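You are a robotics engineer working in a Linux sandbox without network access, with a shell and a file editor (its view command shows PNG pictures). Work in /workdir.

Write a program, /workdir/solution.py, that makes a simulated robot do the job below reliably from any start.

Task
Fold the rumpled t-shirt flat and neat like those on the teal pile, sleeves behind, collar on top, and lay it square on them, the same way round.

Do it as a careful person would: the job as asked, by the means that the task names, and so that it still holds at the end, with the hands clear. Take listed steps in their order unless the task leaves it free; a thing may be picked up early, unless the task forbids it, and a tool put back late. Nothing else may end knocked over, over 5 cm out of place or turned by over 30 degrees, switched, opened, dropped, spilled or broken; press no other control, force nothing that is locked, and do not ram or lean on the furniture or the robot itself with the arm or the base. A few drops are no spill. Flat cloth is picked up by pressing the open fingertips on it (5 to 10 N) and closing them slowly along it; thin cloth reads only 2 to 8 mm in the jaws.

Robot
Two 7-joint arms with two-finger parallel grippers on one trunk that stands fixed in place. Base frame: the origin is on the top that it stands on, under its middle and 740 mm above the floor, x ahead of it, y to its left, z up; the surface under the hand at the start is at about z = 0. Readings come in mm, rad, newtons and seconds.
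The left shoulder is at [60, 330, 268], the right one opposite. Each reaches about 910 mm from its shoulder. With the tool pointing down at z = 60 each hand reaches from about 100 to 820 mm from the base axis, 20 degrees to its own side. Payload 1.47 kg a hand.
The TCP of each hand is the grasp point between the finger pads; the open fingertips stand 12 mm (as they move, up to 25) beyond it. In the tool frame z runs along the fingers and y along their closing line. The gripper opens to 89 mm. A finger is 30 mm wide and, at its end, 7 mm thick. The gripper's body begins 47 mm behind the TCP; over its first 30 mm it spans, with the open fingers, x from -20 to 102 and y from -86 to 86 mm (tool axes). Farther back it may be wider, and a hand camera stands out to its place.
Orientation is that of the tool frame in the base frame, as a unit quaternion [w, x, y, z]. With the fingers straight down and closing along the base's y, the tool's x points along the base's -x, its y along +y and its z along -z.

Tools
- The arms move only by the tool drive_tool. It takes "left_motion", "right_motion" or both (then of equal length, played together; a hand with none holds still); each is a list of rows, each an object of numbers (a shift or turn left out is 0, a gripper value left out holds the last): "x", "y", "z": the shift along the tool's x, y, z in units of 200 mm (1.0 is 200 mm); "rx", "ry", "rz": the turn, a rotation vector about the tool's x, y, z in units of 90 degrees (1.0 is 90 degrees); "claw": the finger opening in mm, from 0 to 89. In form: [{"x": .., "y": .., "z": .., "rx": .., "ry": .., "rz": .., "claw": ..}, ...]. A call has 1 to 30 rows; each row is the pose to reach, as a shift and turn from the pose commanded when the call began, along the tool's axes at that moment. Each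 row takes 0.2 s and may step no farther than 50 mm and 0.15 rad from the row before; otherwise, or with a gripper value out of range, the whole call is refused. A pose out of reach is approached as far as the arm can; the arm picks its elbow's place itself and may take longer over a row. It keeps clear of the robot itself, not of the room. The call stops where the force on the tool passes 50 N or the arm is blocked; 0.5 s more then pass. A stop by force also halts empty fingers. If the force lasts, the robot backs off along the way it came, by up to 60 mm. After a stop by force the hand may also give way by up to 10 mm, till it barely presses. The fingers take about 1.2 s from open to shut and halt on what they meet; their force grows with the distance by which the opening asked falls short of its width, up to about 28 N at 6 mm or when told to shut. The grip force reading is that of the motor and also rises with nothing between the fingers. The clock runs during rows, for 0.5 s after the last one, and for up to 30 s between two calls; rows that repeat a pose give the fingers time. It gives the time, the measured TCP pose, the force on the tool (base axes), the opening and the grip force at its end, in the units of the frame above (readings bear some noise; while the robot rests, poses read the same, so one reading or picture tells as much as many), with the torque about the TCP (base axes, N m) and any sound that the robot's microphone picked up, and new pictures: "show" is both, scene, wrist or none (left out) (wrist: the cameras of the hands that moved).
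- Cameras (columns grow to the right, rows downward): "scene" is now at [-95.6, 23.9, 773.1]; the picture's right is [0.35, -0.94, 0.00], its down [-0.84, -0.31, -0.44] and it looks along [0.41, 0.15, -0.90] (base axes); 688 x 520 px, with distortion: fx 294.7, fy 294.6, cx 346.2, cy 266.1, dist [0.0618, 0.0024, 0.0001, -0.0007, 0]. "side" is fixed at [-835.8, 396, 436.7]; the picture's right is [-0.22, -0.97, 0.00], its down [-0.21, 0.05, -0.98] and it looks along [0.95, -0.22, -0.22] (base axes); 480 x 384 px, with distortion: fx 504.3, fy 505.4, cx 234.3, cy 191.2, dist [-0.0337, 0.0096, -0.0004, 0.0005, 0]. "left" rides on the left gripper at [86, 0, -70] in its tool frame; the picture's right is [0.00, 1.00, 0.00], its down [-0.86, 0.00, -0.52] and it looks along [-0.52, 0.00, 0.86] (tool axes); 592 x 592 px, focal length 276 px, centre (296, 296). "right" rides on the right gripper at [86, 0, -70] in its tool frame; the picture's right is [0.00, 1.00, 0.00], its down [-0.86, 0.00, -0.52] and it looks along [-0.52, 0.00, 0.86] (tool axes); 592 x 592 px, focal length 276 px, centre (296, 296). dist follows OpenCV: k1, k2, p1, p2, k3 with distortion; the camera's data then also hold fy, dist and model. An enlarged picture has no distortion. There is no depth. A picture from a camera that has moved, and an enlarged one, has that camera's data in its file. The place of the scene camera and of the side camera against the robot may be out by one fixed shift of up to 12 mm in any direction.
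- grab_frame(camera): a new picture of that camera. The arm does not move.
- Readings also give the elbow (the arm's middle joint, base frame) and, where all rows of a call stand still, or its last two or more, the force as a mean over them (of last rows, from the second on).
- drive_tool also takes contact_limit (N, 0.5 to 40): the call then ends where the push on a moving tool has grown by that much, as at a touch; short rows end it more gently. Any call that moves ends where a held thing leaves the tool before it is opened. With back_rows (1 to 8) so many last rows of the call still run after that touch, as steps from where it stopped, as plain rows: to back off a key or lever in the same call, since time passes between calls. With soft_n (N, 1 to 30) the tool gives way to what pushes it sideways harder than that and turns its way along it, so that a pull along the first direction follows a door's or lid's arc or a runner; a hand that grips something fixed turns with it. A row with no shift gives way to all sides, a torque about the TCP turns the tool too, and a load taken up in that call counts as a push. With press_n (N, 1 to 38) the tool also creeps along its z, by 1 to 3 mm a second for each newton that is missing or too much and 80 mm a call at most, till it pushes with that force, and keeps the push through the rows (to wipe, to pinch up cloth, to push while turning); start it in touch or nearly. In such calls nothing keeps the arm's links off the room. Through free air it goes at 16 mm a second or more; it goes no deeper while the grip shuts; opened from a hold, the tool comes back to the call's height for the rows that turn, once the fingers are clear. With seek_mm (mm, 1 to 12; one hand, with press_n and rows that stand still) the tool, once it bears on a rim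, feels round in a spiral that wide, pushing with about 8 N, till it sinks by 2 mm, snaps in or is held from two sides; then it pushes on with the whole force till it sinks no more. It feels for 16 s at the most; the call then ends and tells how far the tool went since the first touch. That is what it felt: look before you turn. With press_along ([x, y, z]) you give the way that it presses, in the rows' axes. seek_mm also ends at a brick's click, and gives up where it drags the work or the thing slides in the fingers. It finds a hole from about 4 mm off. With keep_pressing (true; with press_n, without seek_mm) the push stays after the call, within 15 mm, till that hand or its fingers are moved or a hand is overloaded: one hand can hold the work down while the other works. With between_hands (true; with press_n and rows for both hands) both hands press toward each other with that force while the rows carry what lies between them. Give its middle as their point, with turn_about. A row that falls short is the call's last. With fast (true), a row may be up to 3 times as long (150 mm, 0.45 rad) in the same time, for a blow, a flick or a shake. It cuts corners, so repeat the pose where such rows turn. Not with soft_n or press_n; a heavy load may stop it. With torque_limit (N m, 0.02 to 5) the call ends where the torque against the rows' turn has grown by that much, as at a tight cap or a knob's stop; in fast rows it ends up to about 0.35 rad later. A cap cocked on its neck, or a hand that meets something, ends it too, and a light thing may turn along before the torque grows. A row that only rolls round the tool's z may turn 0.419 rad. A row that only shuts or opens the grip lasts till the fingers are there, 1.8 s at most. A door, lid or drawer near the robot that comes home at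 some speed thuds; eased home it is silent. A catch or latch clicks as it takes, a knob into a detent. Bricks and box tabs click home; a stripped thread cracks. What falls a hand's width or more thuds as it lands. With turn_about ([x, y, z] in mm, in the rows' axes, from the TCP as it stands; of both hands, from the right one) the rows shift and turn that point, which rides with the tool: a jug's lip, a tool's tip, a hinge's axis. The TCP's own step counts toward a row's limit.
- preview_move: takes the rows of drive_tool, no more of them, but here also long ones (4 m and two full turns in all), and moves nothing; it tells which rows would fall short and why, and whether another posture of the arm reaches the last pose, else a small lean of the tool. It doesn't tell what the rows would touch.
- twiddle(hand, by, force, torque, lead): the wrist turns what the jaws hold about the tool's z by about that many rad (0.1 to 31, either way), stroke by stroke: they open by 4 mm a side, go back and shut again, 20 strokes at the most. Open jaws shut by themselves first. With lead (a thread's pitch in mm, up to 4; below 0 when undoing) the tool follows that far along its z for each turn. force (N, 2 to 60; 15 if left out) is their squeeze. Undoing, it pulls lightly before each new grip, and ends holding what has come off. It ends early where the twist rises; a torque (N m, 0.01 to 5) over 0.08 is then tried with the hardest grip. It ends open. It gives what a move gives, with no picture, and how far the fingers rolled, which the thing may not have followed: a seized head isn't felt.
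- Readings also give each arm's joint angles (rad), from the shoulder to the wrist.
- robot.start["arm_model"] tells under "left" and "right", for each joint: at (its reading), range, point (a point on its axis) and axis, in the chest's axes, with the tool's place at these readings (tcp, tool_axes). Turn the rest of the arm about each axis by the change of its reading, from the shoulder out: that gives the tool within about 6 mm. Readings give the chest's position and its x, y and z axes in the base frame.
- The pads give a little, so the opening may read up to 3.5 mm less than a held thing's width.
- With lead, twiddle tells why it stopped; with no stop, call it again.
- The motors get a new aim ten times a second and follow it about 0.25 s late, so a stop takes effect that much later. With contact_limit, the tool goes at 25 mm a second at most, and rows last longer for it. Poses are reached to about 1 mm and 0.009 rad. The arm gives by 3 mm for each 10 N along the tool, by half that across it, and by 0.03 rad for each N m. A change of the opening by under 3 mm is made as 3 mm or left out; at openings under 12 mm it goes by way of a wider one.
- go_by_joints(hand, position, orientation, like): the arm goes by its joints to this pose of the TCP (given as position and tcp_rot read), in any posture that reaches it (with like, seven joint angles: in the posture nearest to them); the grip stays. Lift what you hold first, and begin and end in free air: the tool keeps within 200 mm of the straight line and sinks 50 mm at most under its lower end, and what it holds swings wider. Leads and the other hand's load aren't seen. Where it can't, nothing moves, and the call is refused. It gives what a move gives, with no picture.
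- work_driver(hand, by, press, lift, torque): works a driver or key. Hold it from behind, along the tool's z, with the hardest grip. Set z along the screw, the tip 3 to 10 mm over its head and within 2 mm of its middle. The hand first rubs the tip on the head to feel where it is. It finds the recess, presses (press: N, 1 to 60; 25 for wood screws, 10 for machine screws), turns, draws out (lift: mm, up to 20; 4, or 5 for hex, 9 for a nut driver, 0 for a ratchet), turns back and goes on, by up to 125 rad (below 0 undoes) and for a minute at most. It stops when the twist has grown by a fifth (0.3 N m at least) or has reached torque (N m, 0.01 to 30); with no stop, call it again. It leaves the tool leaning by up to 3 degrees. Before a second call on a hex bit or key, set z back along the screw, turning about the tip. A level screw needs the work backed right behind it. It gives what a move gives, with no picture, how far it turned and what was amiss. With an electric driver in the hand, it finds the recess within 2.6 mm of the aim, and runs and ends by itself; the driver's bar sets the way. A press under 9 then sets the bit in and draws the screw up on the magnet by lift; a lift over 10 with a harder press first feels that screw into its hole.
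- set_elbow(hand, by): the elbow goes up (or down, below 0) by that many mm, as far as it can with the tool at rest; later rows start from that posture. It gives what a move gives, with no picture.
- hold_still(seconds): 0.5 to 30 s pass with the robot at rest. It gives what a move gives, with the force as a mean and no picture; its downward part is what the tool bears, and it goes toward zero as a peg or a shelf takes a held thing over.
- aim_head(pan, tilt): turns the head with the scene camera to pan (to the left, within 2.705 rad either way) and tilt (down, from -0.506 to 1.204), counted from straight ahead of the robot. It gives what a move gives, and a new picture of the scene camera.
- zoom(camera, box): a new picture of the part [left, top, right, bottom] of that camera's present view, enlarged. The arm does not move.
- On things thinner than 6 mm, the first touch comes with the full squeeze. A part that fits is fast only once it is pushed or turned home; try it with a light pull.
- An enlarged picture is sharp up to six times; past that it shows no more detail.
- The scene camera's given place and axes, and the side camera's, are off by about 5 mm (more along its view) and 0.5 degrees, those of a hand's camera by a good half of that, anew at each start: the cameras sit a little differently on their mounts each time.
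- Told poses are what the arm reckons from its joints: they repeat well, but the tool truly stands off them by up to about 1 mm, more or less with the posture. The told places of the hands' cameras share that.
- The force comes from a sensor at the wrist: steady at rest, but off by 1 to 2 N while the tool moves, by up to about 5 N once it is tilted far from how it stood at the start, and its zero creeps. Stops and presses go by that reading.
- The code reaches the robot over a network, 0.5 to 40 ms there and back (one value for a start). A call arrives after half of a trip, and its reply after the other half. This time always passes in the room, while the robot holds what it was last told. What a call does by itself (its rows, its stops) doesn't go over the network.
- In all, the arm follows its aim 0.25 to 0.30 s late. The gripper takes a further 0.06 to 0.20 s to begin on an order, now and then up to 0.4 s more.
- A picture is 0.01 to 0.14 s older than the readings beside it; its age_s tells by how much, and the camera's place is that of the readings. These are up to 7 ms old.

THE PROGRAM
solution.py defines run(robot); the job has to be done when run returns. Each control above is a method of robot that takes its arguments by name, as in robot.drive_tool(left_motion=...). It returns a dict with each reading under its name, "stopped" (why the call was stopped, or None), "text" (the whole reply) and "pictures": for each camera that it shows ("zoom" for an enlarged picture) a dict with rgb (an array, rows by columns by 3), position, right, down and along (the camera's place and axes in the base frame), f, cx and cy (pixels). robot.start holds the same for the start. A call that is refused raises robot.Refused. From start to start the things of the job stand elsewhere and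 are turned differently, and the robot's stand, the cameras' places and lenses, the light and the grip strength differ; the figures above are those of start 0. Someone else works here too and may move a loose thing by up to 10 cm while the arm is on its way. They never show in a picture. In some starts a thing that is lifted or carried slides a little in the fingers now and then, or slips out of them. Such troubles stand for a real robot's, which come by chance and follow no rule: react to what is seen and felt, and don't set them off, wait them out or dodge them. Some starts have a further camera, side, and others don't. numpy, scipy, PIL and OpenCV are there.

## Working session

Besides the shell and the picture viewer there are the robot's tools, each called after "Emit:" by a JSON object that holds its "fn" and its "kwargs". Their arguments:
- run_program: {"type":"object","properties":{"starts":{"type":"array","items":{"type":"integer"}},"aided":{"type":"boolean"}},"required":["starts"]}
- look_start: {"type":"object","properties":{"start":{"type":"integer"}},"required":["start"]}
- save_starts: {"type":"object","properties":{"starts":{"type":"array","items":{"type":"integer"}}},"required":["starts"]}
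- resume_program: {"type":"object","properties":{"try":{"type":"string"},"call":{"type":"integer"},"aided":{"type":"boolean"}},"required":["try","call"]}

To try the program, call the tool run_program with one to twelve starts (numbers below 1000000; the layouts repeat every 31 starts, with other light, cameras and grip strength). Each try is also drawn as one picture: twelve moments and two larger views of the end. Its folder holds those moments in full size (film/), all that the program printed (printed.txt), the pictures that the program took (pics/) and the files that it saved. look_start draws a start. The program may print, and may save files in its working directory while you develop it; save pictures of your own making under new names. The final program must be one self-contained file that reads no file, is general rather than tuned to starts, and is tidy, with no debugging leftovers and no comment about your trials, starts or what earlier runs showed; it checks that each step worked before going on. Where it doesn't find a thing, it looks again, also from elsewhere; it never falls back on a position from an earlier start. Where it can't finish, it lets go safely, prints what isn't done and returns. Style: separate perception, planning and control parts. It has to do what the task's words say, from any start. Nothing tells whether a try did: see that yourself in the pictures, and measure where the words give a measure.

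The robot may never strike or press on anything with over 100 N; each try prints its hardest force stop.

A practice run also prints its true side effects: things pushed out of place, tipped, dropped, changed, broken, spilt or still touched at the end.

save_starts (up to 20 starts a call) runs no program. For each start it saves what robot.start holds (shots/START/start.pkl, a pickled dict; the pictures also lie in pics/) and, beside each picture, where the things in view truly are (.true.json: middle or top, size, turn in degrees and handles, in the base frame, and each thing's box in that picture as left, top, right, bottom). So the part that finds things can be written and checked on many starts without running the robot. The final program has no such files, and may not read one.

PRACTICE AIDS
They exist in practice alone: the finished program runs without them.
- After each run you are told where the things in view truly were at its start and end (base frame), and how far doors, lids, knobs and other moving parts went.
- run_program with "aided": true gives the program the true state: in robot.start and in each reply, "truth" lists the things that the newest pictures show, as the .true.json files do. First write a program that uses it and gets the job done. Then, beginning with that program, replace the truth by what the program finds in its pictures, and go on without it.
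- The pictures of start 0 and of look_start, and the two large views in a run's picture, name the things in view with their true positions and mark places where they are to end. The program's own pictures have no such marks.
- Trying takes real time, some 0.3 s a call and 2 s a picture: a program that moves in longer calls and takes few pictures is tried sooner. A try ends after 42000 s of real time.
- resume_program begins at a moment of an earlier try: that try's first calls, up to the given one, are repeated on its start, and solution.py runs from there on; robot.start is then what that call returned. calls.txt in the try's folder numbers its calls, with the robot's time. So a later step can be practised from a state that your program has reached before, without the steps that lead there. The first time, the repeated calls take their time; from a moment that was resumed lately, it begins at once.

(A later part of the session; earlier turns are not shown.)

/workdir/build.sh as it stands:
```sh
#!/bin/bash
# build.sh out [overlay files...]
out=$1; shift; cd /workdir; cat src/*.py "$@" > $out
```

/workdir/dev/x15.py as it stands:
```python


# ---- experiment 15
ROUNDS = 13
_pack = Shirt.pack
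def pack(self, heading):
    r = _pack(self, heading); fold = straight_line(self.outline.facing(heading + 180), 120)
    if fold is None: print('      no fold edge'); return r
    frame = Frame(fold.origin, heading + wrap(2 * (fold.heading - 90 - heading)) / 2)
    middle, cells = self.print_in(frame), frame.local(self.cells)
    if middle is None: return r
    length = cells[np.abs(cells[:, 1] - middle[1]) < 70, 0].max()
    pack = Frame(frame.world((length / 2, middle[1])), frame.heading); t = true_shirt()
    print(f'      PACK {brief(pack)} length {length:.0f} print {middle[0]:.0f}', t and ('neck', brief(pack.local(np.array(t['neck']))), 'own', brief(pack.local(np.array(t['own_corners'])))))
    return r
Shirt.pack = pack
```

View /workdir/view/a.png

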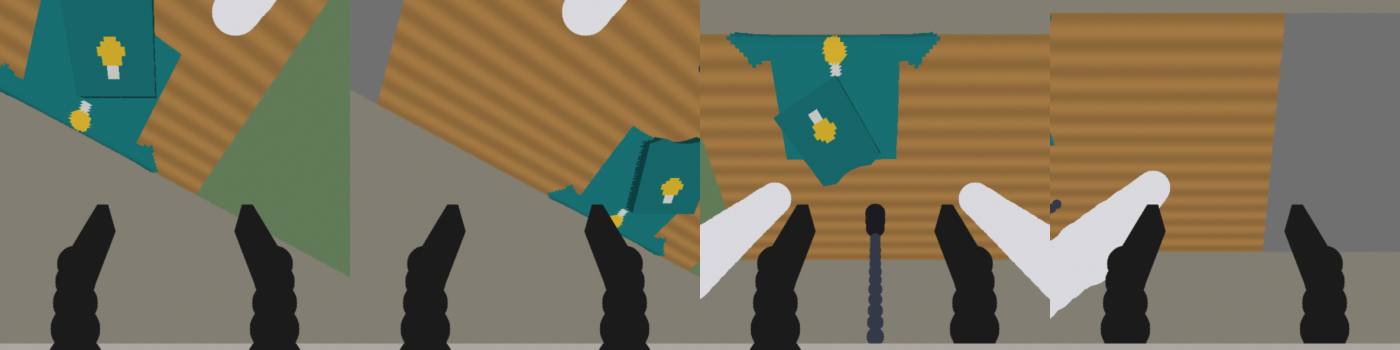

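```bash
cd /workdir; grep -n "def flat" -A12 sim/ctl.py; (time timeout 570 python dev/runmock.py 16 "rounds=4,lg=20,state=ctl.flat((280,-230),0,True)" ) > /tmp/m16.log 2>&1 &
(time timeout 570 python dev/runmock.py 0 "rounds=4,lg=20,state=ctl.flat((380,-150),0,True)" ) > /tmp/m0.log 2>&1; wait; cat /tmp/m16.log /tmp/m0.log| cut -c1-200
```

```text
56:def flat(centre,heading,face_up):
57-    def f(c):
58-        X=c.R.copy(); X[:,1]-=206; X[:,0]*=1 if face_up else -1; X[:,:3]=X[:,:3]@Rz(heading-90).T+V(*centre,2); return X
59-    return f
60-def foldmap(X,ax,pos,sgn,zc):
61-    # bend everything beyond pos (direction sgn) round a roll whose axis is at height zc (below the cloth)
62-    d=(X[:,ax]-pos)*sgn; m=d>0; r=X[m,2]-zc; r0=np.median(r); th=np.minimum(d[m]/r0,np.pi)
63-    X[m,ax]=pos+sgn*(r*np.sin(th)-np.maximum(d[m]-np.pi*r0,0)); X[m,2]=zc+r*np.cos(th)
64-def pack(centre,heading,kind,top=215,half=88):
65-    def f(c):
66-        X=c.R.copy().astype(float); X[:,2]=0
67-        if kind=='a': foldmap(X,1,412-top,-1,-3.5)
68-        if kind!='half':
[15s/4/#10] pile (array([259.3, 117.8]), np.float64(-150.0), [('left', 1), ('right', 1), ('right', -1)]) []
[33s/7/#23] shirt (picture 6) at [ 278. -230.] area 1380 seen 0.94 len 512
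[33s/7/#23]       truth {'own_corners': [[75.0, -70.0, 2.0], [75.0, -390.0, 2.0], [371.0, -486.0, 2.0], [371.0, 26.0, 2.0]], 'neck': [467.0, -230.0, 2.0], 'top_z': 2}
[33s/7/#23]       shoulders [[445.0, -106.0], [443.0, -357.0]]
[33s/7/#23]       hem [[85.0, -91.0], [96.0, -268.0]]
[33s/9/#23] ERRAND lay 1 ('left', 'right') pinch [ 444. -232.    0.] 89 252 landing [ 520. -245.  417.] [ 178. -245.   25.] 90 {'left': 0, 'right': 1}
[44s/11/#29]    pinched l: [ 445. -106.    3.] z=[-0. -0. -1.] o=3.8 F=[0.2, -0.0, 6.7] r: [ 443. -357.    3.] z=[ 0.  0. -1.] o=4.3 F=[0.0, -0.0, 6.8]
[47s/12/#30]    held l: [ 520. -119.  415.] z=[ 0.25 -0.21 -0.94] o=3.8 F=[-0.2, -0.2, 0.2] r: [ 520. -371.  415.] z=[ 0.  0. -1.] o=4.3 F=[0.0, 0.7, 0.0]
[48s/12/#31]    stopped: stopped: contact limit
[49s/12/#32]    held l: [ 520. -121.  415.] z=[ 0.25 -0.21 -0.94] o=3.8 F=[-0.1, -0.0, -0.3] r: [ 520. -369.  415.] z=[ 0.  0. -1.] o=4.3 F=[-0.2, 0.2, 0.0]
[49s/13/#33]       hanging (np.int64(374), np.False_)
[49s/13/#33]       fitted [ 520. -245.  394.] [ 178. -245.   25.] 90 248
[50s/13/#34]    held l: [ 520. -121.  394.] z=[ 0.26 -0.   -0.97] o=3.8 F=[0.5, 0.1, -0.2] r: [ 520. -369.  394.] z=[ 0.  0. -1.] o=4.3 F=[0.1, -0.1, 0.0]
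[54s/15/#35]    held l: [ 178. -121.   30.] z=[ 0.  0. -1.] o=3.8 F=[-0.2, 0.1, -0.3] r: [ 178. -370.   30.] z=[-0.71 -0.   -0.71] o=4.3 F=[-0.0, 0.0, -0.5]
[55s/15/#36]    held l: [ 178. -121.   25.] z=[-0.  0. -1.] o=3.8 F=[0.5, -0.1, -0.0] r: [ 178. -369.   25.] z=[-0.71 -0.   -0.71] o=4.3 F=[-0.1, 0.5, -0.2]
[68s/17/#43] shirt (picture 8) at [ 297. -254.] area 1384 seen 0.80 len 509
[68s/17/#43]       truth {'own_corners': [[500.0, -86.0, 1.0], [500.0, -406.0, 2.0], [204.0, -501.0, 2.0], [207.0, -21.0, 38.0]], 'neck': [108.0, -245.0, 2.0], 'top_z': 38}
[68s/17/#43]       body ([377.0, -245.0], 180)
[68s/17/#43]       print_in None
[68s/17/#43]       fold_line None
[68s/17/#43]       end_places [[485.0, -382.0], [485.0, -110.0]]
[68s/18/#43] ERRAND lay -1 ('left', 'right') pinch [ 485. -246.    0.] 90 272 landing [ 535. -245.  432.] [ 178. -245.   25.] 90 {'left': 0, 'right': 1}
[82s/20/#50]    pinched l: [ 485. -110.    3.] z=[ 0. -0. -1.] o=4.5 F=[-0.1, -0.1, 7.1] r: [ 485. -382.    3.] z=[ 0. -0. -1.] o=4.5 F=[0.1, -0.6, 7.4]
[84s/21/#51]    held l: [ 535. -109.  430.] z=[ 0.25 -0.21 -0.94] o=4.5 F=[-0.2, -0.6, -0.0] r: [ 535. -381.  430.] z=[ 0.26 -0.   -0.97] o=4.5 F=[0.3, 0.7, -0.2]
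[85s/21/#52]    stopped: stopped: contact limit
[86s/21/#53]    held l: [ 535. -111.  430.] z=[ 0.25 -0.21 -0.94] o=4.5 F=[-0.1, -0.1, 0.0] r: [ 535. -380.  430.] z=[ 0.26 -0.   -0.97] o=4.5 F=[0.0, -0.0, 0.1]
[87s/22/#54]       hanging (np.int64(402), np.True_)
[87s/22/#54]       fitted [ 565. -245.  422.] [ 178. -245.   25.] 90 269
[88s/23/#55]    held l: [ 565. -111.  422.] z=[ 0.5  -0.   -0.87] o=4.5 F=[0.1, -0.3, -0.1] r: [ 565. -380.  422.] z=[ 0.5  -0.   -0.87] o=4.5 F=[0.0, 0.5, -0.0]
[91s/24/#56]    held l: [ 178. -110.   30.] z=[ 0.  0. -1.] o=4.5 F=[0.2, 0.3, 0.2] r: [ 178. -380.   30.] z=[-0.71 -0.   -0.71] o=4.5 F=[-0.2, 0.1, 0.1]
[92s/24/#57]    held l: [ 178. -111.   25.] z=[-0.  0. -1.] o=4.5 F=[-0.1, -0.1, -0.1] r: [ 178. -380.   25.] z=[-0.71 -0.   -0.71] o=4.5 F=[0.1, 0.5, -0.1]
[105s/26/#64] shirt (picture 10) at [ 322. -245.] area 1368 seen 0.84 len 512
[105s/26/#64]       truth {'own_corners': [[128.0, -86.0, 2.0], [128.0, -406.0, 2.0], [424.0, -501.0, 2.0], [424.0, 11.0, 2.0]], 'neck': [514.0, -245.0, -13.0], 'top_z': 3}
[105s/26/#64]       body ([252.0, -245.0], 0)
[105s/26/#64]       print_in [150.0, -1.0]
[105s/26/#64]       fold_line ([310.0, -246.0], 0)
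[105s/30/#64] ERRAND halve -1 ('left', 'right') pinch [ 310. -246.    0.] 90 245 landing [ 386. -225.  265.] [280. -41.  12.] 30 {'left': 0, 'right': 0}
[116s/32/#71]    pinched l: [ 310. -123.    3.] z=[ 0. -0. -1.] o=3.9 F=[0.0, 0.3, 6.9] r: [ 310. -368.    6.] z=[-0.    0.21 -0.98] o=3.8 F=[0.2, -0.1, 7.1]
[120s/34/#72]    held l: [ 492. -163.  263.] z=[ 0.13 -0.22 -0.97] o=3.9 F=[-1.7, -1.1, -0.0] r: [ 280. -286.  263.] z=[-0.42  0.32 -0.85] o=3.8 F=[1.4, 0.8, 0.1]
[120s/34/#73]    stopped: stopped: contact limit
[121s/35/#74]    held l: [ 490. -165.  263.] z=[ 0.13 -0.22 -0.97] o=3.9 F=[0.5, 0.1, -0.3] r: [ 282. -285.  263.] z=[-0.42  0.32 -0.85] o=3.8 F=[0.1, 0.1, -0.5]
[121s/35/#74]       fitted [ 386. -225.  265.] [280. -41.  12.] 30 240
[123s/36/#76]    held l: [ 490. -165.  265.] z=[ 0.25 -0.43 -0.87] o=3.9 F=[-0.0, -0.3, -0.2] r: [ 282. -285.  265.] z=[-0.23 -0.41 -0.88] o=3.8 F=[0.3, 0.0, -0.1]
[124s/36/#77]    held l: [ 485. -156.  228.] z=[ 0.25 -0.43 -0.87] o=3.9 F=[-0.3, 0.1, -0.2] r: [ 277. -276.  228.] z=[-0.23 -0.41 -0.88] o=3.8 F=[-0.0, 0.2, 0.3]
[128s/38/#79]    held l: [384.  19.  12.] z=[ 0. -0. -1.] o=3.9 F=[0.0, -0.3, 0.4] r: [ 176. -101.   12.] z=[ 0.13 -0.22 -0.97] o=3.8 F=[-0.1, 0.3, 0.7]
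[137s/39/#87] shirt (picture 11) at [ 311. -104.] area 831 seen 0.91 len 484
[137s/39/#87]       truth {'own_corners': [[492.0, -89.0, 2.0], [215.0, -248.0, 2.0], [102.0, -252.0, 2.0], [500.0, -28.0, 1.0]], 'neck': [372.0, -209.0, 2.0], 'top_z': 21}
[137s/39/#87]       print_in [96.0, -2.0]
[137s/39/#87]       pack ([322.0, -122.0], -61)
[138s/41/#89] pile (array([259.6, 117.2]), np.float64(-150.0), [('left', 1), ('right', 1), ('right', -1)]) []
[138s/42/#89] ERRAND stack 0 ('left', 'right') pinch [387. -55.   0.] 119 140 landing [320.  59. 422.] [315.  67.  56.] 30 {'left': 0, 'right': 1}
[148s/44/#95]    pinched l: [353.   5.   6.] z=[ 0.1  -0.18 -0.98] o=6.1 F=[-0.2, -0.3, 6.8] r: [ 422. -116.    6.] z=[-0.1   0.18 -0.98] o=6.8 F=[0.2, 0.3, 7.5]
[153s/46/#96]    held l: [381.  94. 420.] z=[-0. -0. -1.] o=6.1 F=[-0.9, -0.5, -0.3] r: [259.  23. 420.] z=[-0.43  0.75 -0.5 ] o=6.8 F=[0.7, 0.9, 0.1]
[153s/47/#97]    held l: [381.  94. 422.] z=[-0. -0. -1.] o=6.1 F=[-0.8, -1.2, -0.2] r: [259.  24. 422.] z=[-0.43  0.75 -0.5 ] o=6.8 F=[1.2, 0.5, 0.4]
[154s/47/#98]    held l: [371. 111. 372.] z=[ 0.  0. -1.] o=6.1 F=[-0.7, -1.0, 0.1] r: [249.  41. 372.] z=[-0.43  0.75 -0.5 ] o=6.8 F=[0.4, 0.4, 0.1]
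[157s/49/#99]    held l: [286. 258. 202.] z=[-0.31  0.12 -0.94] o=6.1 F=[-0.6, -0.3, -0.1] r: [164. 188. 202.] z=[-0.35  0.61 -0.71] o=6.8 F=[0.3, 0.3, 0.1]
[158s/50/#100]    held l: [331. 180. 134.] z=[-0.31  0.12 -0.94] o=6.1 F=[-0.4, -0.6, 0.2] r: [209. 110. 134.] z=[-0.35  0.61 -0.71] o=6.8 F=[0.8, 0.0, 0.1]
[160s/51/#101]    held l: [376. 102.  56.] z=[-0.31  0.12 -0.94] o=6.1 F=[-0.6, -0.3, -0.3] r: [254.  32.  56.] z=[-0.35  0.61 -0.71] o=6.8 F=[0.3, 0.3, -0.4]
[195s/65/#126] Not done: the shirt does not lie folded on the pile.
{'x': (4, 12), 'y': (10, 32), 'z': (31, 72), 'neck': [25.0, 126.0, 35.0]}

real	1m5.124s
user	1m3.509s
sys	0m0.467s
[19s/3/#10] pile (array([236.2, -50.9]), np.float64(6.3), [('left', 1), ('right', 1), ('right', -1)]) []
[37s/5/#24] shirt (picture 6) at [ 380. -151.] area 1100 seen 0.81 len 512
[37s/5/#24]       truth {'own_corners': [[175.0, 10.0, 2.0], [178.0, -315.0, 2.0], [473.0, -407.0, 2.0], [476.0, 104.0, 2.0]], 'neck': [569.0, -152.0, 2.0], 'top_z': 2}
[37s/5/#24]       shoulders [[545.0, -23.0], [545.0, -279.0]]
[37s/5/#24]       hem [[199.0, -303.0], [430.0, -350.0]]
[37s/7/#24] ERRAND lay 1 ('left', 'right') pinch [ 545. -151.    0.] 90 256 landing [579. 285. 417.] [197. 285.  25.] 90 {'left': 0, 'right': 1}
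[47s/8/#31]    pinched l: [545. -23.   3.] z=[ 0. -0. -1.] o=3.6 F=[-0.7, -0.1, 6.9] r: [ 545. -279.    3.] z=[ 0.  0. -1.] o=4.3 F=[-0.0, -0.2, 7.0]
[52s/10/#33]    held l: [579. 412. 417.] z=[ 0.71 -0.   -0.71] o=3.6 F=[0.2, 0.0, 0.6] r: [579. 156. 417.] z=[ 0.71 -0.   -0.71] o=4.3 F=[-0.1, 0.0, -0.1]
[53s/10/#34]    stopped: stopped: contact limit
[54s/11/#35]    held l: [579. 412. 417.] z=[ 0.71 -0.   -0.71] o=3.6 F=[-0.3, 0.1, 0.3] r: [579. 158. 417.] z=[ 0.71 -0.   -0.71] o=4.3 F=[-0.0, 0.0, -0.3]
[54s/11/#36]       hanging (np.int64(362), np.False_)
[54s/12/#36]       fitted [544. 285. 382.] [197. 285.  25.] 90 254
[55s/12/#37]    held l: [544. 412. 382.] z=[ 0.5   0.   -0.87] o=3.6 F=[0.3, -0.2, 0.4] r: [544. 158. 382.] z=[ 0.5   0.   -0.87] o=4.3 F=[0.1, 0.1, 0.5]
[59s/13/#38]    held l: [197. 411.  30.] z=[-0.5  -0.   -0.87] o=3.6 F=[0.3, 0.1, 0.5] r: [197. 158.  30.] z=[-0.  0. -1.] o=4.3 F=[0.1, -0.1, 0.4]
[60s/13/#39]    held l: [197. 411.  25.] z=[-0.5  -0.   -0.87] o=3.6 F=[0.2, 0.3, 0.3] r: [197. 158.  25.] z=[-0.  0. -1.] o=4.3 F=[-0.4, 0.2, -0.4]
[70s/15/#46] shirt (picture 8) at [333. 283.] area 1182 seen 1.00 len 477
[70s/15/#46]       truth {'own_corners': [[532.0, 445.0, 2.0], [534.0, 124.0, 2.0], [276.0, 148.0, 2.0], [265.0, 431.0, 2.0]], 'neck': [144.0, 287.0, 2.0], 'top_z': 27}
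[70s/15/#46]       body ([316.0, 277.0], 176)
[70s/15/#46]       print_in None
[70s/15/#46]       fold_line None
[70s/15/#46]       end_places [[519.0, 129.0], [519.0, 401.0]]
[70s/16/#46] ERRAND lay -1 ('left', 'right') pinch [519. 265.   0.] 90 273 landing [575. 285. 432.] [178. 285.  25.] 90 {'left': 0, 'right': 1}
[81s/18/#53]    pinched l: [519. 401.   3.] z=[-0.  0. -1.] o=3.9 F=[-0.2, -0.8, 7.0] r: [519. 129.   3.] z=[ 0.  0. -1.] o=3.2 F=[0.2, 0.5, 6.7]
[84s/19/#54]    held l: [575. 421. 430.] z=[ 0.71 -0.   -0.71] o=3.9 F=[0.3, -1.0, -0.3] r: [575. 148. 430.] z=[ 0.71 -0.   -0.71] o=3.2 F=[-0.4, 0.9, 0.1]
[85s/19/#55]    stopped: stopped: contact limit
[86s/19/#56]    held l: [575. 419. 430.] z=[ 0.71 -0.   -0.71] o=3.9 F=[0.1, 0.0, 0.1] r: [575. 150. 430.] z=[ 0.71 -0.   -0.71] o=3.2 F=[0.1, -0.2, 0.1]
[86s/20/#57]       hanging (np.int64(398), np.True_)
[86s/20/#57]       fitted [561. 285. 418.] [178. 285.  25.] 90 268
[87s/21/#58]    held l: [561. 419. 418.] z=[ 0.5  -0.   -0.87] o=3.9 F=[-0.0, 0.2, -0.1] r: [561. 150. 418.] z=[ 0.71 -0.   -0.71] o=3.2 F=[-0.3, 0.2, -0.2]
[91s/22/#59]    held l: [178. 419.  30.] z=[-0.49 -0.21 -0.85] o=3.9 F=[-0.3, -0.5, 0.1] r: [178. 150.  30.] z=[ 0. -0. -1.] o=3.2 F=[0.1, -0.0, 0.0]
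[92s/22/#60]    held l: [178. 419.  25.] z=[-0.49 -0.21 -0.85] o=3.9 F=[0.5, 0.4, 0.1] r: [178. 150.  25.] z=[-0. -0. -1.] o=3.2 F=[-0.4, 0.1, 0.0]
[104s/24/#67] shirt (picture 10) at [334. 304.] area 1221 seen 0.99 len 480
[104s/24/#67]       truth {'own_corners': [[130.0, 463.0, 2.0], [132.0, 143.0, 2.0], [410.0, 253.0, 8.0], [432.0, 353.0, 8.0]], 'neck': [522.0, 308.0, 2.0], 'top_z': 23}
[104s/24/#67]       body ([314.0, 305.0], 1)
[104s/24/#67]       print_in [88.0, -0.0]
[104s/24/#67]       fold_line ([310.0, 305.0], 1)
[104s/26/#67] ERRAND halve -1 ('left', 'right') pinch [310. 305.   0.] 91 245 landing [442. 304. 265.] [230. 304.  12.] 90 {'left': 0, 'right': 1}
[118s/28/#74]    pinched l: [308. 427.   6.] z=[ 0.   -0.21 -0.98] o=3.9 F=[0.1, 0.2, 7.5] r: [312. 183.   3.] z=[ 0.  0. -1.] o=3.9 F=[0.3, 0.1, 6.9]
[120s/29/#75]    held l: [442. 427. 263.] z=[-0. -0. -1.] o=3.9 F=[-0.1, -0.7, -0.1] r: [442. 182. 263.] z=[ 0.  0. -1.] o=3.9 F=[-0.1, 1.1, 0.1]
[121s/29/#76]    stopped: stopped: contact limit
[122s/30/#77]    held l: [442. 425. 263.] z=[-0. -0. -1.] o=3.9 F=[-0.4, -0.3, -0.4] r: [442. 183. 263.] z=[ 0.  0. -1.] o=3.9 F=[-0.2, 0.1, -0.3]
[122s/30/#77]       fitted [442. 304. 265.] [230. 304.  12.] 90 241
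[122s/30/#78]    held l: [442. 425. 265.] z=[-0. -0. -1.] o=3.9 F=[0.4, 0.1, -0.0] r: [442. 184. 265.] z=[ 0.  0. -1.] o=3.9 F=[0.1, -0.1, -0.2]
[123s/31/#79]    held l: [432. 425. 228.] z=[-0. -0. -1.] o=3.9 F=[0.4, -0.1, -0.0] r: [432. 183. 228.] z=[ 0.  0. -1.] o=3.9 F=[-0.1, 0.1, 0.2]
[126s/32/#80]    held l: [230. 425.  12.] z=[ 0.   -0.41 -0.91] o=3.9 F=[0.4, 0.1, -0.1] r: [230. 184.  12.] z=[ 0.  0. -1.] o=3.9 F=[-0.1, -0.1, 0.3]
[139s/34/#87] shirt (picture 11) at [330. 267.] area 795 seen 1.00 len 421
[139s/34/#87]       truth {'own_corners': [[364.0, 469.0, 2.0], [376.0, 148.0, 2.0], [326.0, 54.0, 18.0], [346.0, 349.0, 12.0]], 'neck': [434.0, 294.0, 2.0], 'top_z': 21}
[139s/34/#87]       print_in [105.0, -2.0]
[139s/34/#87]       pack ([330.0, 300.0], 0)
[147s/36/#93] pile (array([238.4, -53.7]), np.float64(5.7), [('left', 1), ('right', 1), ('right', -1)]) []
[147s/37/#93] ERRAND stack 0 ('left', 'right') pinch [304. 210.   0.] 180 140 landing [ 224. -137.  422.] [ 223. -127.   56.] 186 {'left': 0, 'right': 1}
[164s/40/#106]    pinched l: [234. 211.   6.] z=[-0.21  0.   -0.98] o=6.9 F=[-0.6, 0.0, 6.8] r: [374. 210.   9.] z=[-0.41  0.   -0.91] o=5.1 F=[0.2, -0.0, 6.9]
[168s/41/#108]    held l: [234. 211.   6.] z=[-0.21  0.   -0.98] o=6.9 F=[0.2, 0.0, 6.9] r: [374. 210.   9.] z=[-0.41  0.   -0.91] o=6.0 F=[0.4, 0.3, 7.3]
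[168s/41/#108]    pinched l: [234. 211.   6.] z=[-0.21  0.   -0.98] o=6.9 F=[0.2, 0.0, 6.9] r: [374. 210.   9.] z=[-0.41  0.   -0.91] o=6.0 F=[0.4, 0.3, 7.3]
[174s/43/#111]    held l: [ 154. -143.  422.] z=[ 0.03 -0.26 -0.97] o=6.9 F=[0.3, -0.1, -0.4] r: [ 293. -130.  422.] z=[-0.23  0.23 -0.94] o=6.0 F=[-0.3, 0.1, 0.0]
[174s/43/#111]    held l: [ 154. -143.  422.] z=[ 0.03 -0.26 -0.97] o=6.9 F=[0.3, -0.1, -0.4] r: [ 293. -130.  422.] z=[-0.23  0.23 -0.94] o=6.0 F=[-0.3, 0.1, 0.0]
[174s/44/#112]    held l: [ 152. -124.  372.] z=[ 0.03 -0.26 -0.97] o=6.9 F=[0.0, -0.2, 0.5] r: [ 291. -110.  372.] z=[-0.23  0.23 -0.94] o=6.0 F=[-0.4, -0.4, -0.3]
[177s/45/#113]    held l: [135.  45. 202.] z=[ 0.03 -0.26 -0.97] o=6.9 F=[-0.1, -0.0, -0.2] r: [274.  59. 202.] z=[-0.23  0.23 -0.94] o=6.0 F=[-0.3, -0.2, 0.6]
[178s/45/#114]    held l: [144. -44. 134.] z=[ 0. -0. -1.] o=6.9 F=[-0.0, 0.1, 0.4] r: [283. -30. 134.] z=[-0.26  0.47 -0.85] o=6.0 F=[-0.6, -0.1, -0.1]
[180s/46/#115]    held l: [ 153. -134.   56.] z=[-0.03  0.26 -0.97] o=6.9 F=[0.3, -0.2, -0.2] r: [ 292. -120.   56.] z=[-0.26  0.47 -0.85] o=6.0 F=[0.3, -0.1, 0.1]
[216s/54/#139] Not done: the shirt does not lie folded on the pile.
{'x': (-19, -5), 'y': (-5, 34), 'z': (30, 78), 'neck': [-14.0, 125.0, 38.0]}

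real	0m54.441s
user	0m53.466s
sys	0m0.577s
```

```bash
cd /workdir; rm -rf old/src_v8; cp -r src old/src_v8; ./build.sh solution.py dev/overlay.py dev/x15.py; python -c "import ast;ast.parse(open('solution.py').read())"
```

```text
(no output)
```

Emit:
{"fn": "run_program", "kwargs": {"starts": [31,88,81,65,66,67,68,76,82,166,54,69], "aided": true}}

```text
start 31: the program ran to its end; ended at 589 s after 270 calls; force stops 0; side effects: none; picture: runs/017_start31/film.png
truly, at the start (base frame, mm): teal t-shirt middle [209.0, 155.0, 26.0], its own corners (two of the hem, then the upper outer ends) [[226.0, 148.0, 1.0], [194.0, 206.0, 1.0], [173.0, 243.0, 5.0], [273.0, 79.0, 1.0]], the middle of its top edge [212.0, 270.0, 1.0], 24% lying open; folded teal t-shirt middle [239.0, -53.0, 31.0], turned -84.0 degrees; folded teal t-shirt middle [241.0, -58.0, 10.0], turned -87.0 degrees
truly, at the end (base frame, mm): teal t-shirt middle [329.0, 287.0, 8.0], its own corners (two of the hem, then the upper outer ends) [[226.0, 125.0, 13.0], [231.0, 444.0, 6.0], [330.0, 469.0, 1.0], [305.0, 109.0, 1.0]], the middle of its top edge [217.0, 301.0, 8.0], 51% lying open; folded teal t-shirt middle [239.0, -53.0, 31.0], turned -84.0 degrees; folded teal t-shirt middle [241.0, -58.0, 10.0], turned -87.0 degrees

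start 88: the program ran to its end; ended at 411 s after 240 calls; force stops 0; side effects: none; picture: runs/017_start88/film.png
truly, at the start (base frame, mm): teal t-shirt middle [215.0, 167.0, 26.0], its own corners (two of the hem, then the upper outer ends) [[231.0, 158.0, 1.0], [207.0, 220.0, 1.0], [191.0, 259.0, 5.0], [268.0, 84.0, 1.0]], the middle of its top edge [232.0, 281.0, 1.0], 24% lying open; folded teal t-shirt middle [242.0, -106.0, 31.0], turned -85.0 degrees; folded teal t-shirt middle [244.0, -111.0, 10.0], turned -88.0 degrees
truly, at the end (base frame, mm): teal t-shirt middle [231.0, -107.0, 55.0], its own corners (two of the hem, then the upper outer ends) [[321.0, -49.0, 43.0], [283.0, -77.0, 44.0], [261.0, -64.0, 49.0], [245.0, -136.0, 56.0]], the middle of its top edge [351.0, -89.0, 44.0], 29% lying open; folded teal t-shirt middle [242.0, -106.0, 31.0], turned -85.0 degrees; folded teal t-shirt middle [244.0, -111.0, 10.0], turned -88.0 degrees

start 81: the program ran to its end; ended at 572 s after 314 calls; force stops 0; side effects: none; picture: runs/017_start81/film.png
truly, at the start (base frame, mm): teal t-shirt middle [209.0, 2.0, 26.0], its own corners (two of the hem, then the upper outer ends) [[224.0, -10.0, 1.0], [207.0, 55.0, 1.0], [195.0, 95.0, 5.0], [253.0, -87.0, 1.0]], the middle of its top edge [239.0, 113.0, 1.0], 24% lying open; folded teal t-shirt middle [275.0, -250.0, 31.0], turned -84.0 degrees; folded teal t-shirt middle [277.0, -254.0, 10.0], turned -86.0 degrees
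truly, at the end (base frame, mm): teal t-shirt middle [260.0, -264.0, 52.0], its own corners (two of the hem, then the upper outer ends) [[344.0, -232.0, 48.0], [332.0, -267.0, 43.0], [229.0, -234.0, 42.0], [318.0, -293.0, 52.0]], the middle of its top edge [383.0, -268.0, 46.0], 29% lying open; folded teal t-shirt middle [275.0, -250.0, 31.0], turned -84.0 degrees; folded teal t-shirt middle [277.0, -254.0, 10.0], turned -86.0 degrees

start 65: the program ran to its end; ended at 399 s after 211 calls; force stops 0; side effects: none; picture: runs/017_start65/film.png
truly, at the start (base frame, mm): teal t-shirt middle [175.0, -67.0, 26.0], its own corners (two of the hem, then the upper outer ends) [[161.0, -54.0, 1.0], [169.0, -120.0, 1.0], [175.0, -162.0, 5.0], [144.0, 26.0, 1.0]], the middle of its top edge [129.0, -173.0, 1.0], 24% lying open; folded teal t-shirt middle [270.0, 149.0, 31.0], turned 98.0 degrees; folded teal t-shirt middle [268.0, 152.0, 10.0], turned 95.0 degrees
truly, at the end (base frame, mm): teal t-shirt middle [278.0, 146.0, 54.0], its own corners (two of the hem, then the upper outer ends) [[174.0, 84.0, 45.0], [186.0, 130.0, 43.0], [255.0, 106.0, 45.0], [266.0, 182.0, 59.0]], the middle of its top edge [174.0, 134.0, 51.0], 27% lying open; folded teal t-shirt middle [270.0, 149.0, 31.0], turned 98.0 degrees; folded teal t-shirt middle [268.0, 152.0, 10.0], turned 95.0 degrees

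start 66: the program ran to its end; ended at 369 s after 196 calls; force stops 0; side effects: none; picture: runs/017_start66/film.png
truly, at the start (base frame, mm): teal t-shirt middle [231.0, -17.0, 26.0], its own corners (two of the hem, then the upper outer ends) [[213.0, -13.0, 1.0], [255.0, -65.0, 1.0], [282.0, -97.0, 5.0], [155.0, 46.0, 1.0]], the middle of its top edge [249.0, -131.0, 1.0], 24% lying open; folded teal t-shirt middle [285.0, 296.0, 31.0], turned 84.0 degrees; folded teal t-shirt middle [287.0, 309.0, 10.0], turned 82.0 degrees
truly, at the end (base frame, mm): teal t-shirt middle [285.0, 299.0, 55.0], its own corners (two of the hem, then the upper outer ends) [[203.0, 287.0, 43.0], [214.0, 314.0, 53.0], [243.0, 282.0, 42.0], [280.0, 341.0, 57.0]], the middle of its top edge [175.0, 299.0, 43.0], 26% lying open; folded teal t-shirt middle [285.0, 295.0, 31.0], turned 84.0 degrees; folded teal t-shirt middle [287.0, 309.0, 10.0], turned 82.0 degrees

start 67: the program ran to its end; ended at 588 s after 253 calls; force stops 0; side effects: ts tee on the floor; picture: runs/017_start67/film.png
truly, at the start (base frame, mm): teal t-shirt middle [285.0, -142.0, 26.0], its own corners (two of the hem, then the upper outer ends) [[269.0, -131.0, 1.0], [288.0, -195.0, 1.0], [301.0, -235.0, 5.0], [239.0, -54.0, 1.0]], the middle of its top edge [257.0, -253.0, 1.0], 24% lying open; folded teal t-shirt middle [205.0, 143.0, 31.0], turned 77.0 degrees; folded teal t-shirt middle [209.0, 153.0, 10.0], turned 75.0 degrees
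truly, at the end (base frame, mm): teal t-shirt middle [494.0, -66.0, -715.0], its own corners (two of the hem, then the upper outer ends) [[597.0, -15.0, -738.0], [529.0, -135.0, -739.0], [510.0, -99.0, -739.0], [420.0, 75.0, -739.0]], the middle of its top edge [447.0, -12.0, -738.0], 26% lying open; folded teal t-shirt middle [205.0, 143.0, 31.0], turned 77.0 degrees; folded teal t-shirt middle [209.0, 153.0, 10.0], turned 75.0 degrees

start 68: the program ran to its end; ended at 387 s after 214 calls; force stops 0; side effects: none; picture: runs/017_start68/film.png
truly, at the start (base frame, mm): teal t-shirt middle [296.0, -199.0, 26.0], its own corners (two of the hem, then the upper outer ends) [[277.0, -195.0, 1.0], [319.0, -247.0, 1.0], [345.0, -280.0, 5.0], [220.0, -135.0, 1.0]], the middle of its top edge [312.0, -313.0, 1.0], 24% lying open; folded teal t-shirt middle [206.0, 101.0, 31.0], turned 111.0 degrees; folded teal t-shirt middle [204.0, 107.0, 10.0], turned 108.0 degrees
truly, at the end (base frame, mm): teal t-shirt middle [218.0, 108.0, 55.0], its own corners (two of the hem, then the upper outer ends) [[131.0, 29.0, 52.0], [163.0, 93.0, 46.0], [213.0, 80.0, 42.0], [181.0, 138.0, 56.0]], the middle of its top edge [112.0, 67.0, 47.0], 28% lying open; folded teal t-shirt middle [206.0, 101.0, 31.0], turned 111.0 degrees; folded teal t-shirt middle [204.0, 107.0, 10.0], turned 108.0 degrees

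start 76: the program ran to its end; ended at 521 s after 260 calls; force stops 0; side effects: none; picture: runs/017_start76/film.png
truly, at the start (base frame, mm): teal t-shirt middle [283.0, -231.0, 26.0], its own corners (two of the hem, then the upper outer ends) [[264.0, -232.0, 1.0], [318.0, -271.0, 1.0], [353.0, -295.0, 5.0], [193.0, -191.0, 1.0]], the middle of its top edge [330.0, -336.0, 1.0], 24% lying open; folded teal t-shirt middle [226.0, 59.0, 31.0], turned 69.0 degrees; folded teal t-shirt middle [232.0, 62.0, 10.0], turned 66.0 degrees
truly, at the end (base frame, mm): teal t-shirt middle [241.0, 54.0, 53.0], its own corners (two of the hem, then the upper outer ends) [[179.0, 66.0, 43.0], [152.0, 101.0, 48.0], [238.0, 22.0, 50.0], [247.0, 95.0, 43.0]], the middle of its top edge [132.0, 102.0, 45.0], 29% lying open; folded teal t-shirt middle [226.0, 59.0, 31.0], turned 69.0 degrees; folded teal t-shirt middle [232.0, 62.0, 10.0], turned 66.0 degrees

start 82: the program ran to its end; ended at 746 s after 398 calls; force stops 0; side effects: ts pile was pushed out of place; ts pile was pushed out of place; picture: runs/017_start82/film.png
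truly, at the start (base frame, mm): teal t-shirt middle [124.0, 135.0, 26.0], its own corners (two of the hem, then the upper outer ends) [[106.0, 141.0, 1.0], [142.0, 84.0, 1.0], [165.0, 49.0, 5.0], [56.0, 206.0, 1.0]], the middle of its top edge [128.0, 20.0, 1.0], 24% lying open; folded teal t-shirt middle [98.0, 513.0, 31.0], turned 96.0 degrees; folded teal t-shirt middle [96.0, 517.0, 10.0], turned 93.0 degrees
truly, at the end (base frame, mm): teal t-shirt middle [260.0, -9.0, 17.0], its own corners (two of the hem, then the upper outer ends) [[162.0, 49.0, 20.0], [201.0, -39.0, 14.0], [270.0, -96.0, 1.0], [388.0, 91.0, 3.0]], the middle of its top edge [307.0, -28.0, 12.0], 44% lying open; folded teal t-shirt middle [72.0, 528.0, 31.0], turned 128.0 degrees; folded teal t-shirt middle [102.0, 515.0, 10.0], turned 131.0 degrees

start 166: the program ran to its end; ended at 415 s after 228 calls; force stops 0; side effects: none; picture: runs/017_start166/film.png
truly, at the start (base frame, mm): teal t-shirt middle [319.0, 130.0, 26.0], its own corners (two of the hem, then the upper outer ends) [[302.0, 140.0, 1.0], [326.0, 77.0, 1.0], [341.0, 38.0, 5.0], [266.0, 214.0, 1.0]], the middle of its top edge [300.0, 17.0, 1.0], 24% lying open; folded teal t-shirt middle [195.0, 499.0, 31.0], turned 84.0 degrees; folded teal t-shirt middle [197.0, 512.0, 10.0], turned 82.0 degrees
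truly, at the end (base frame, mm): teal t-shirt middle [197.0, 519.0, 54.0], its own corners (two of the hem, then the upper outer ends) [[113.0, 522.0, 43.0], [107.0, 546.0, 43.0], [190.0, 491.0, 43.0], [168.0, 428.0, 40.0]], the middle of its top edge [87.0, 506.0, 45.0], 28% lying open; folded teal t-shirt middle [200.0, 527.0, 31.0], turned 93.0 degrees; folded teal t-shirt middle [197.0, 516.0, 10.0], turned 92.0 degrees

start 54: the program ran to its end; ended at 361 s after 197 calls; force stops 0; side effects: none; picture: runs/017_start54/film.png
truly, at the start (base frame, mm): teal t-shirt middle [282.0, -309.0, 26.0], its own corners (two of the hem, then the upper outer ends) [[267.0, -297.0, 1.0], [284.0, -362.0, 1.0], [295.0, -403.0, 5.0], [239.0, -220.0, 1.0]], the middle of its top edge [251.0, -419.0, 1.0], 24% lying open; folded teal t-shirt middle [226.0, 33.0, 31.0], turned 86.0 degrees; folded teal t-shirt middle [228.0, 45.0, 10.0], turned 83.0 degrees
truly, at the end (base frame, mm): teal t-shirt middle [237.0, 37.0, 52.0], its own corners (two of the hem, then the upper outer ends) [[147.0, 21.0, 43.0], [155.0, 78.0, 55.0], [188.0, -1.0, 50.0], [258.0, 65.0, 44.0]], the middle of its top edge [125.0, 32.0, 47.0], 29% lying open; folded teal t-shirt middle [226.0, 33.0, 31.0], turned 86.0 degrees; folded teal t-shirt middle [228.0, 45.0, 10.0], turned 83.0 degrees

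start 69: the program ran to its end; ended at 464 s after 249 calls; force stops 0; side effects: none; picture: runs/017_start69/film.png
truly, at the start (base frame, mm): teal t-shirt middle [213.0, 123.0, 26.0], its own corners (two of the hem, then the upper outer ends) [[230.0, 115.0, 1.0], [203.0, 176.0, 1.0], [185.0, 214.0, 5.0], [271.0, 43.0, 1.0]], the middle of its top edge [226.0, 237.0, 1.0], 24% lying open; folded teal t-shirt middle [268.0, -238.0, 31.0], turned -71.0 degrees; folded teal t-shirt middle [271.0, -243.0, 10.0], turned -74.0 degrees
truly, at the end (base frame, mm): teal t-shirt middle [257.0, -242.0, 56.0], its own corners (two of the hem, then the upper outer ends) [[345.0, -190.0, 52.0], [336.0, -213.0, 43.0], [269.0, -190.0, 43.0], [292.0, -256.0, 55.0]], the middle of its top edge [352.0, -203.0, 58.0], 26% lying open; folded teal t-shirt middle [268.0, -238.0, 31.0], turned -71.0 degrees; folded teal t-shirt middle [271.0, -243.0, 10.0], turned -74.0 degrees
```

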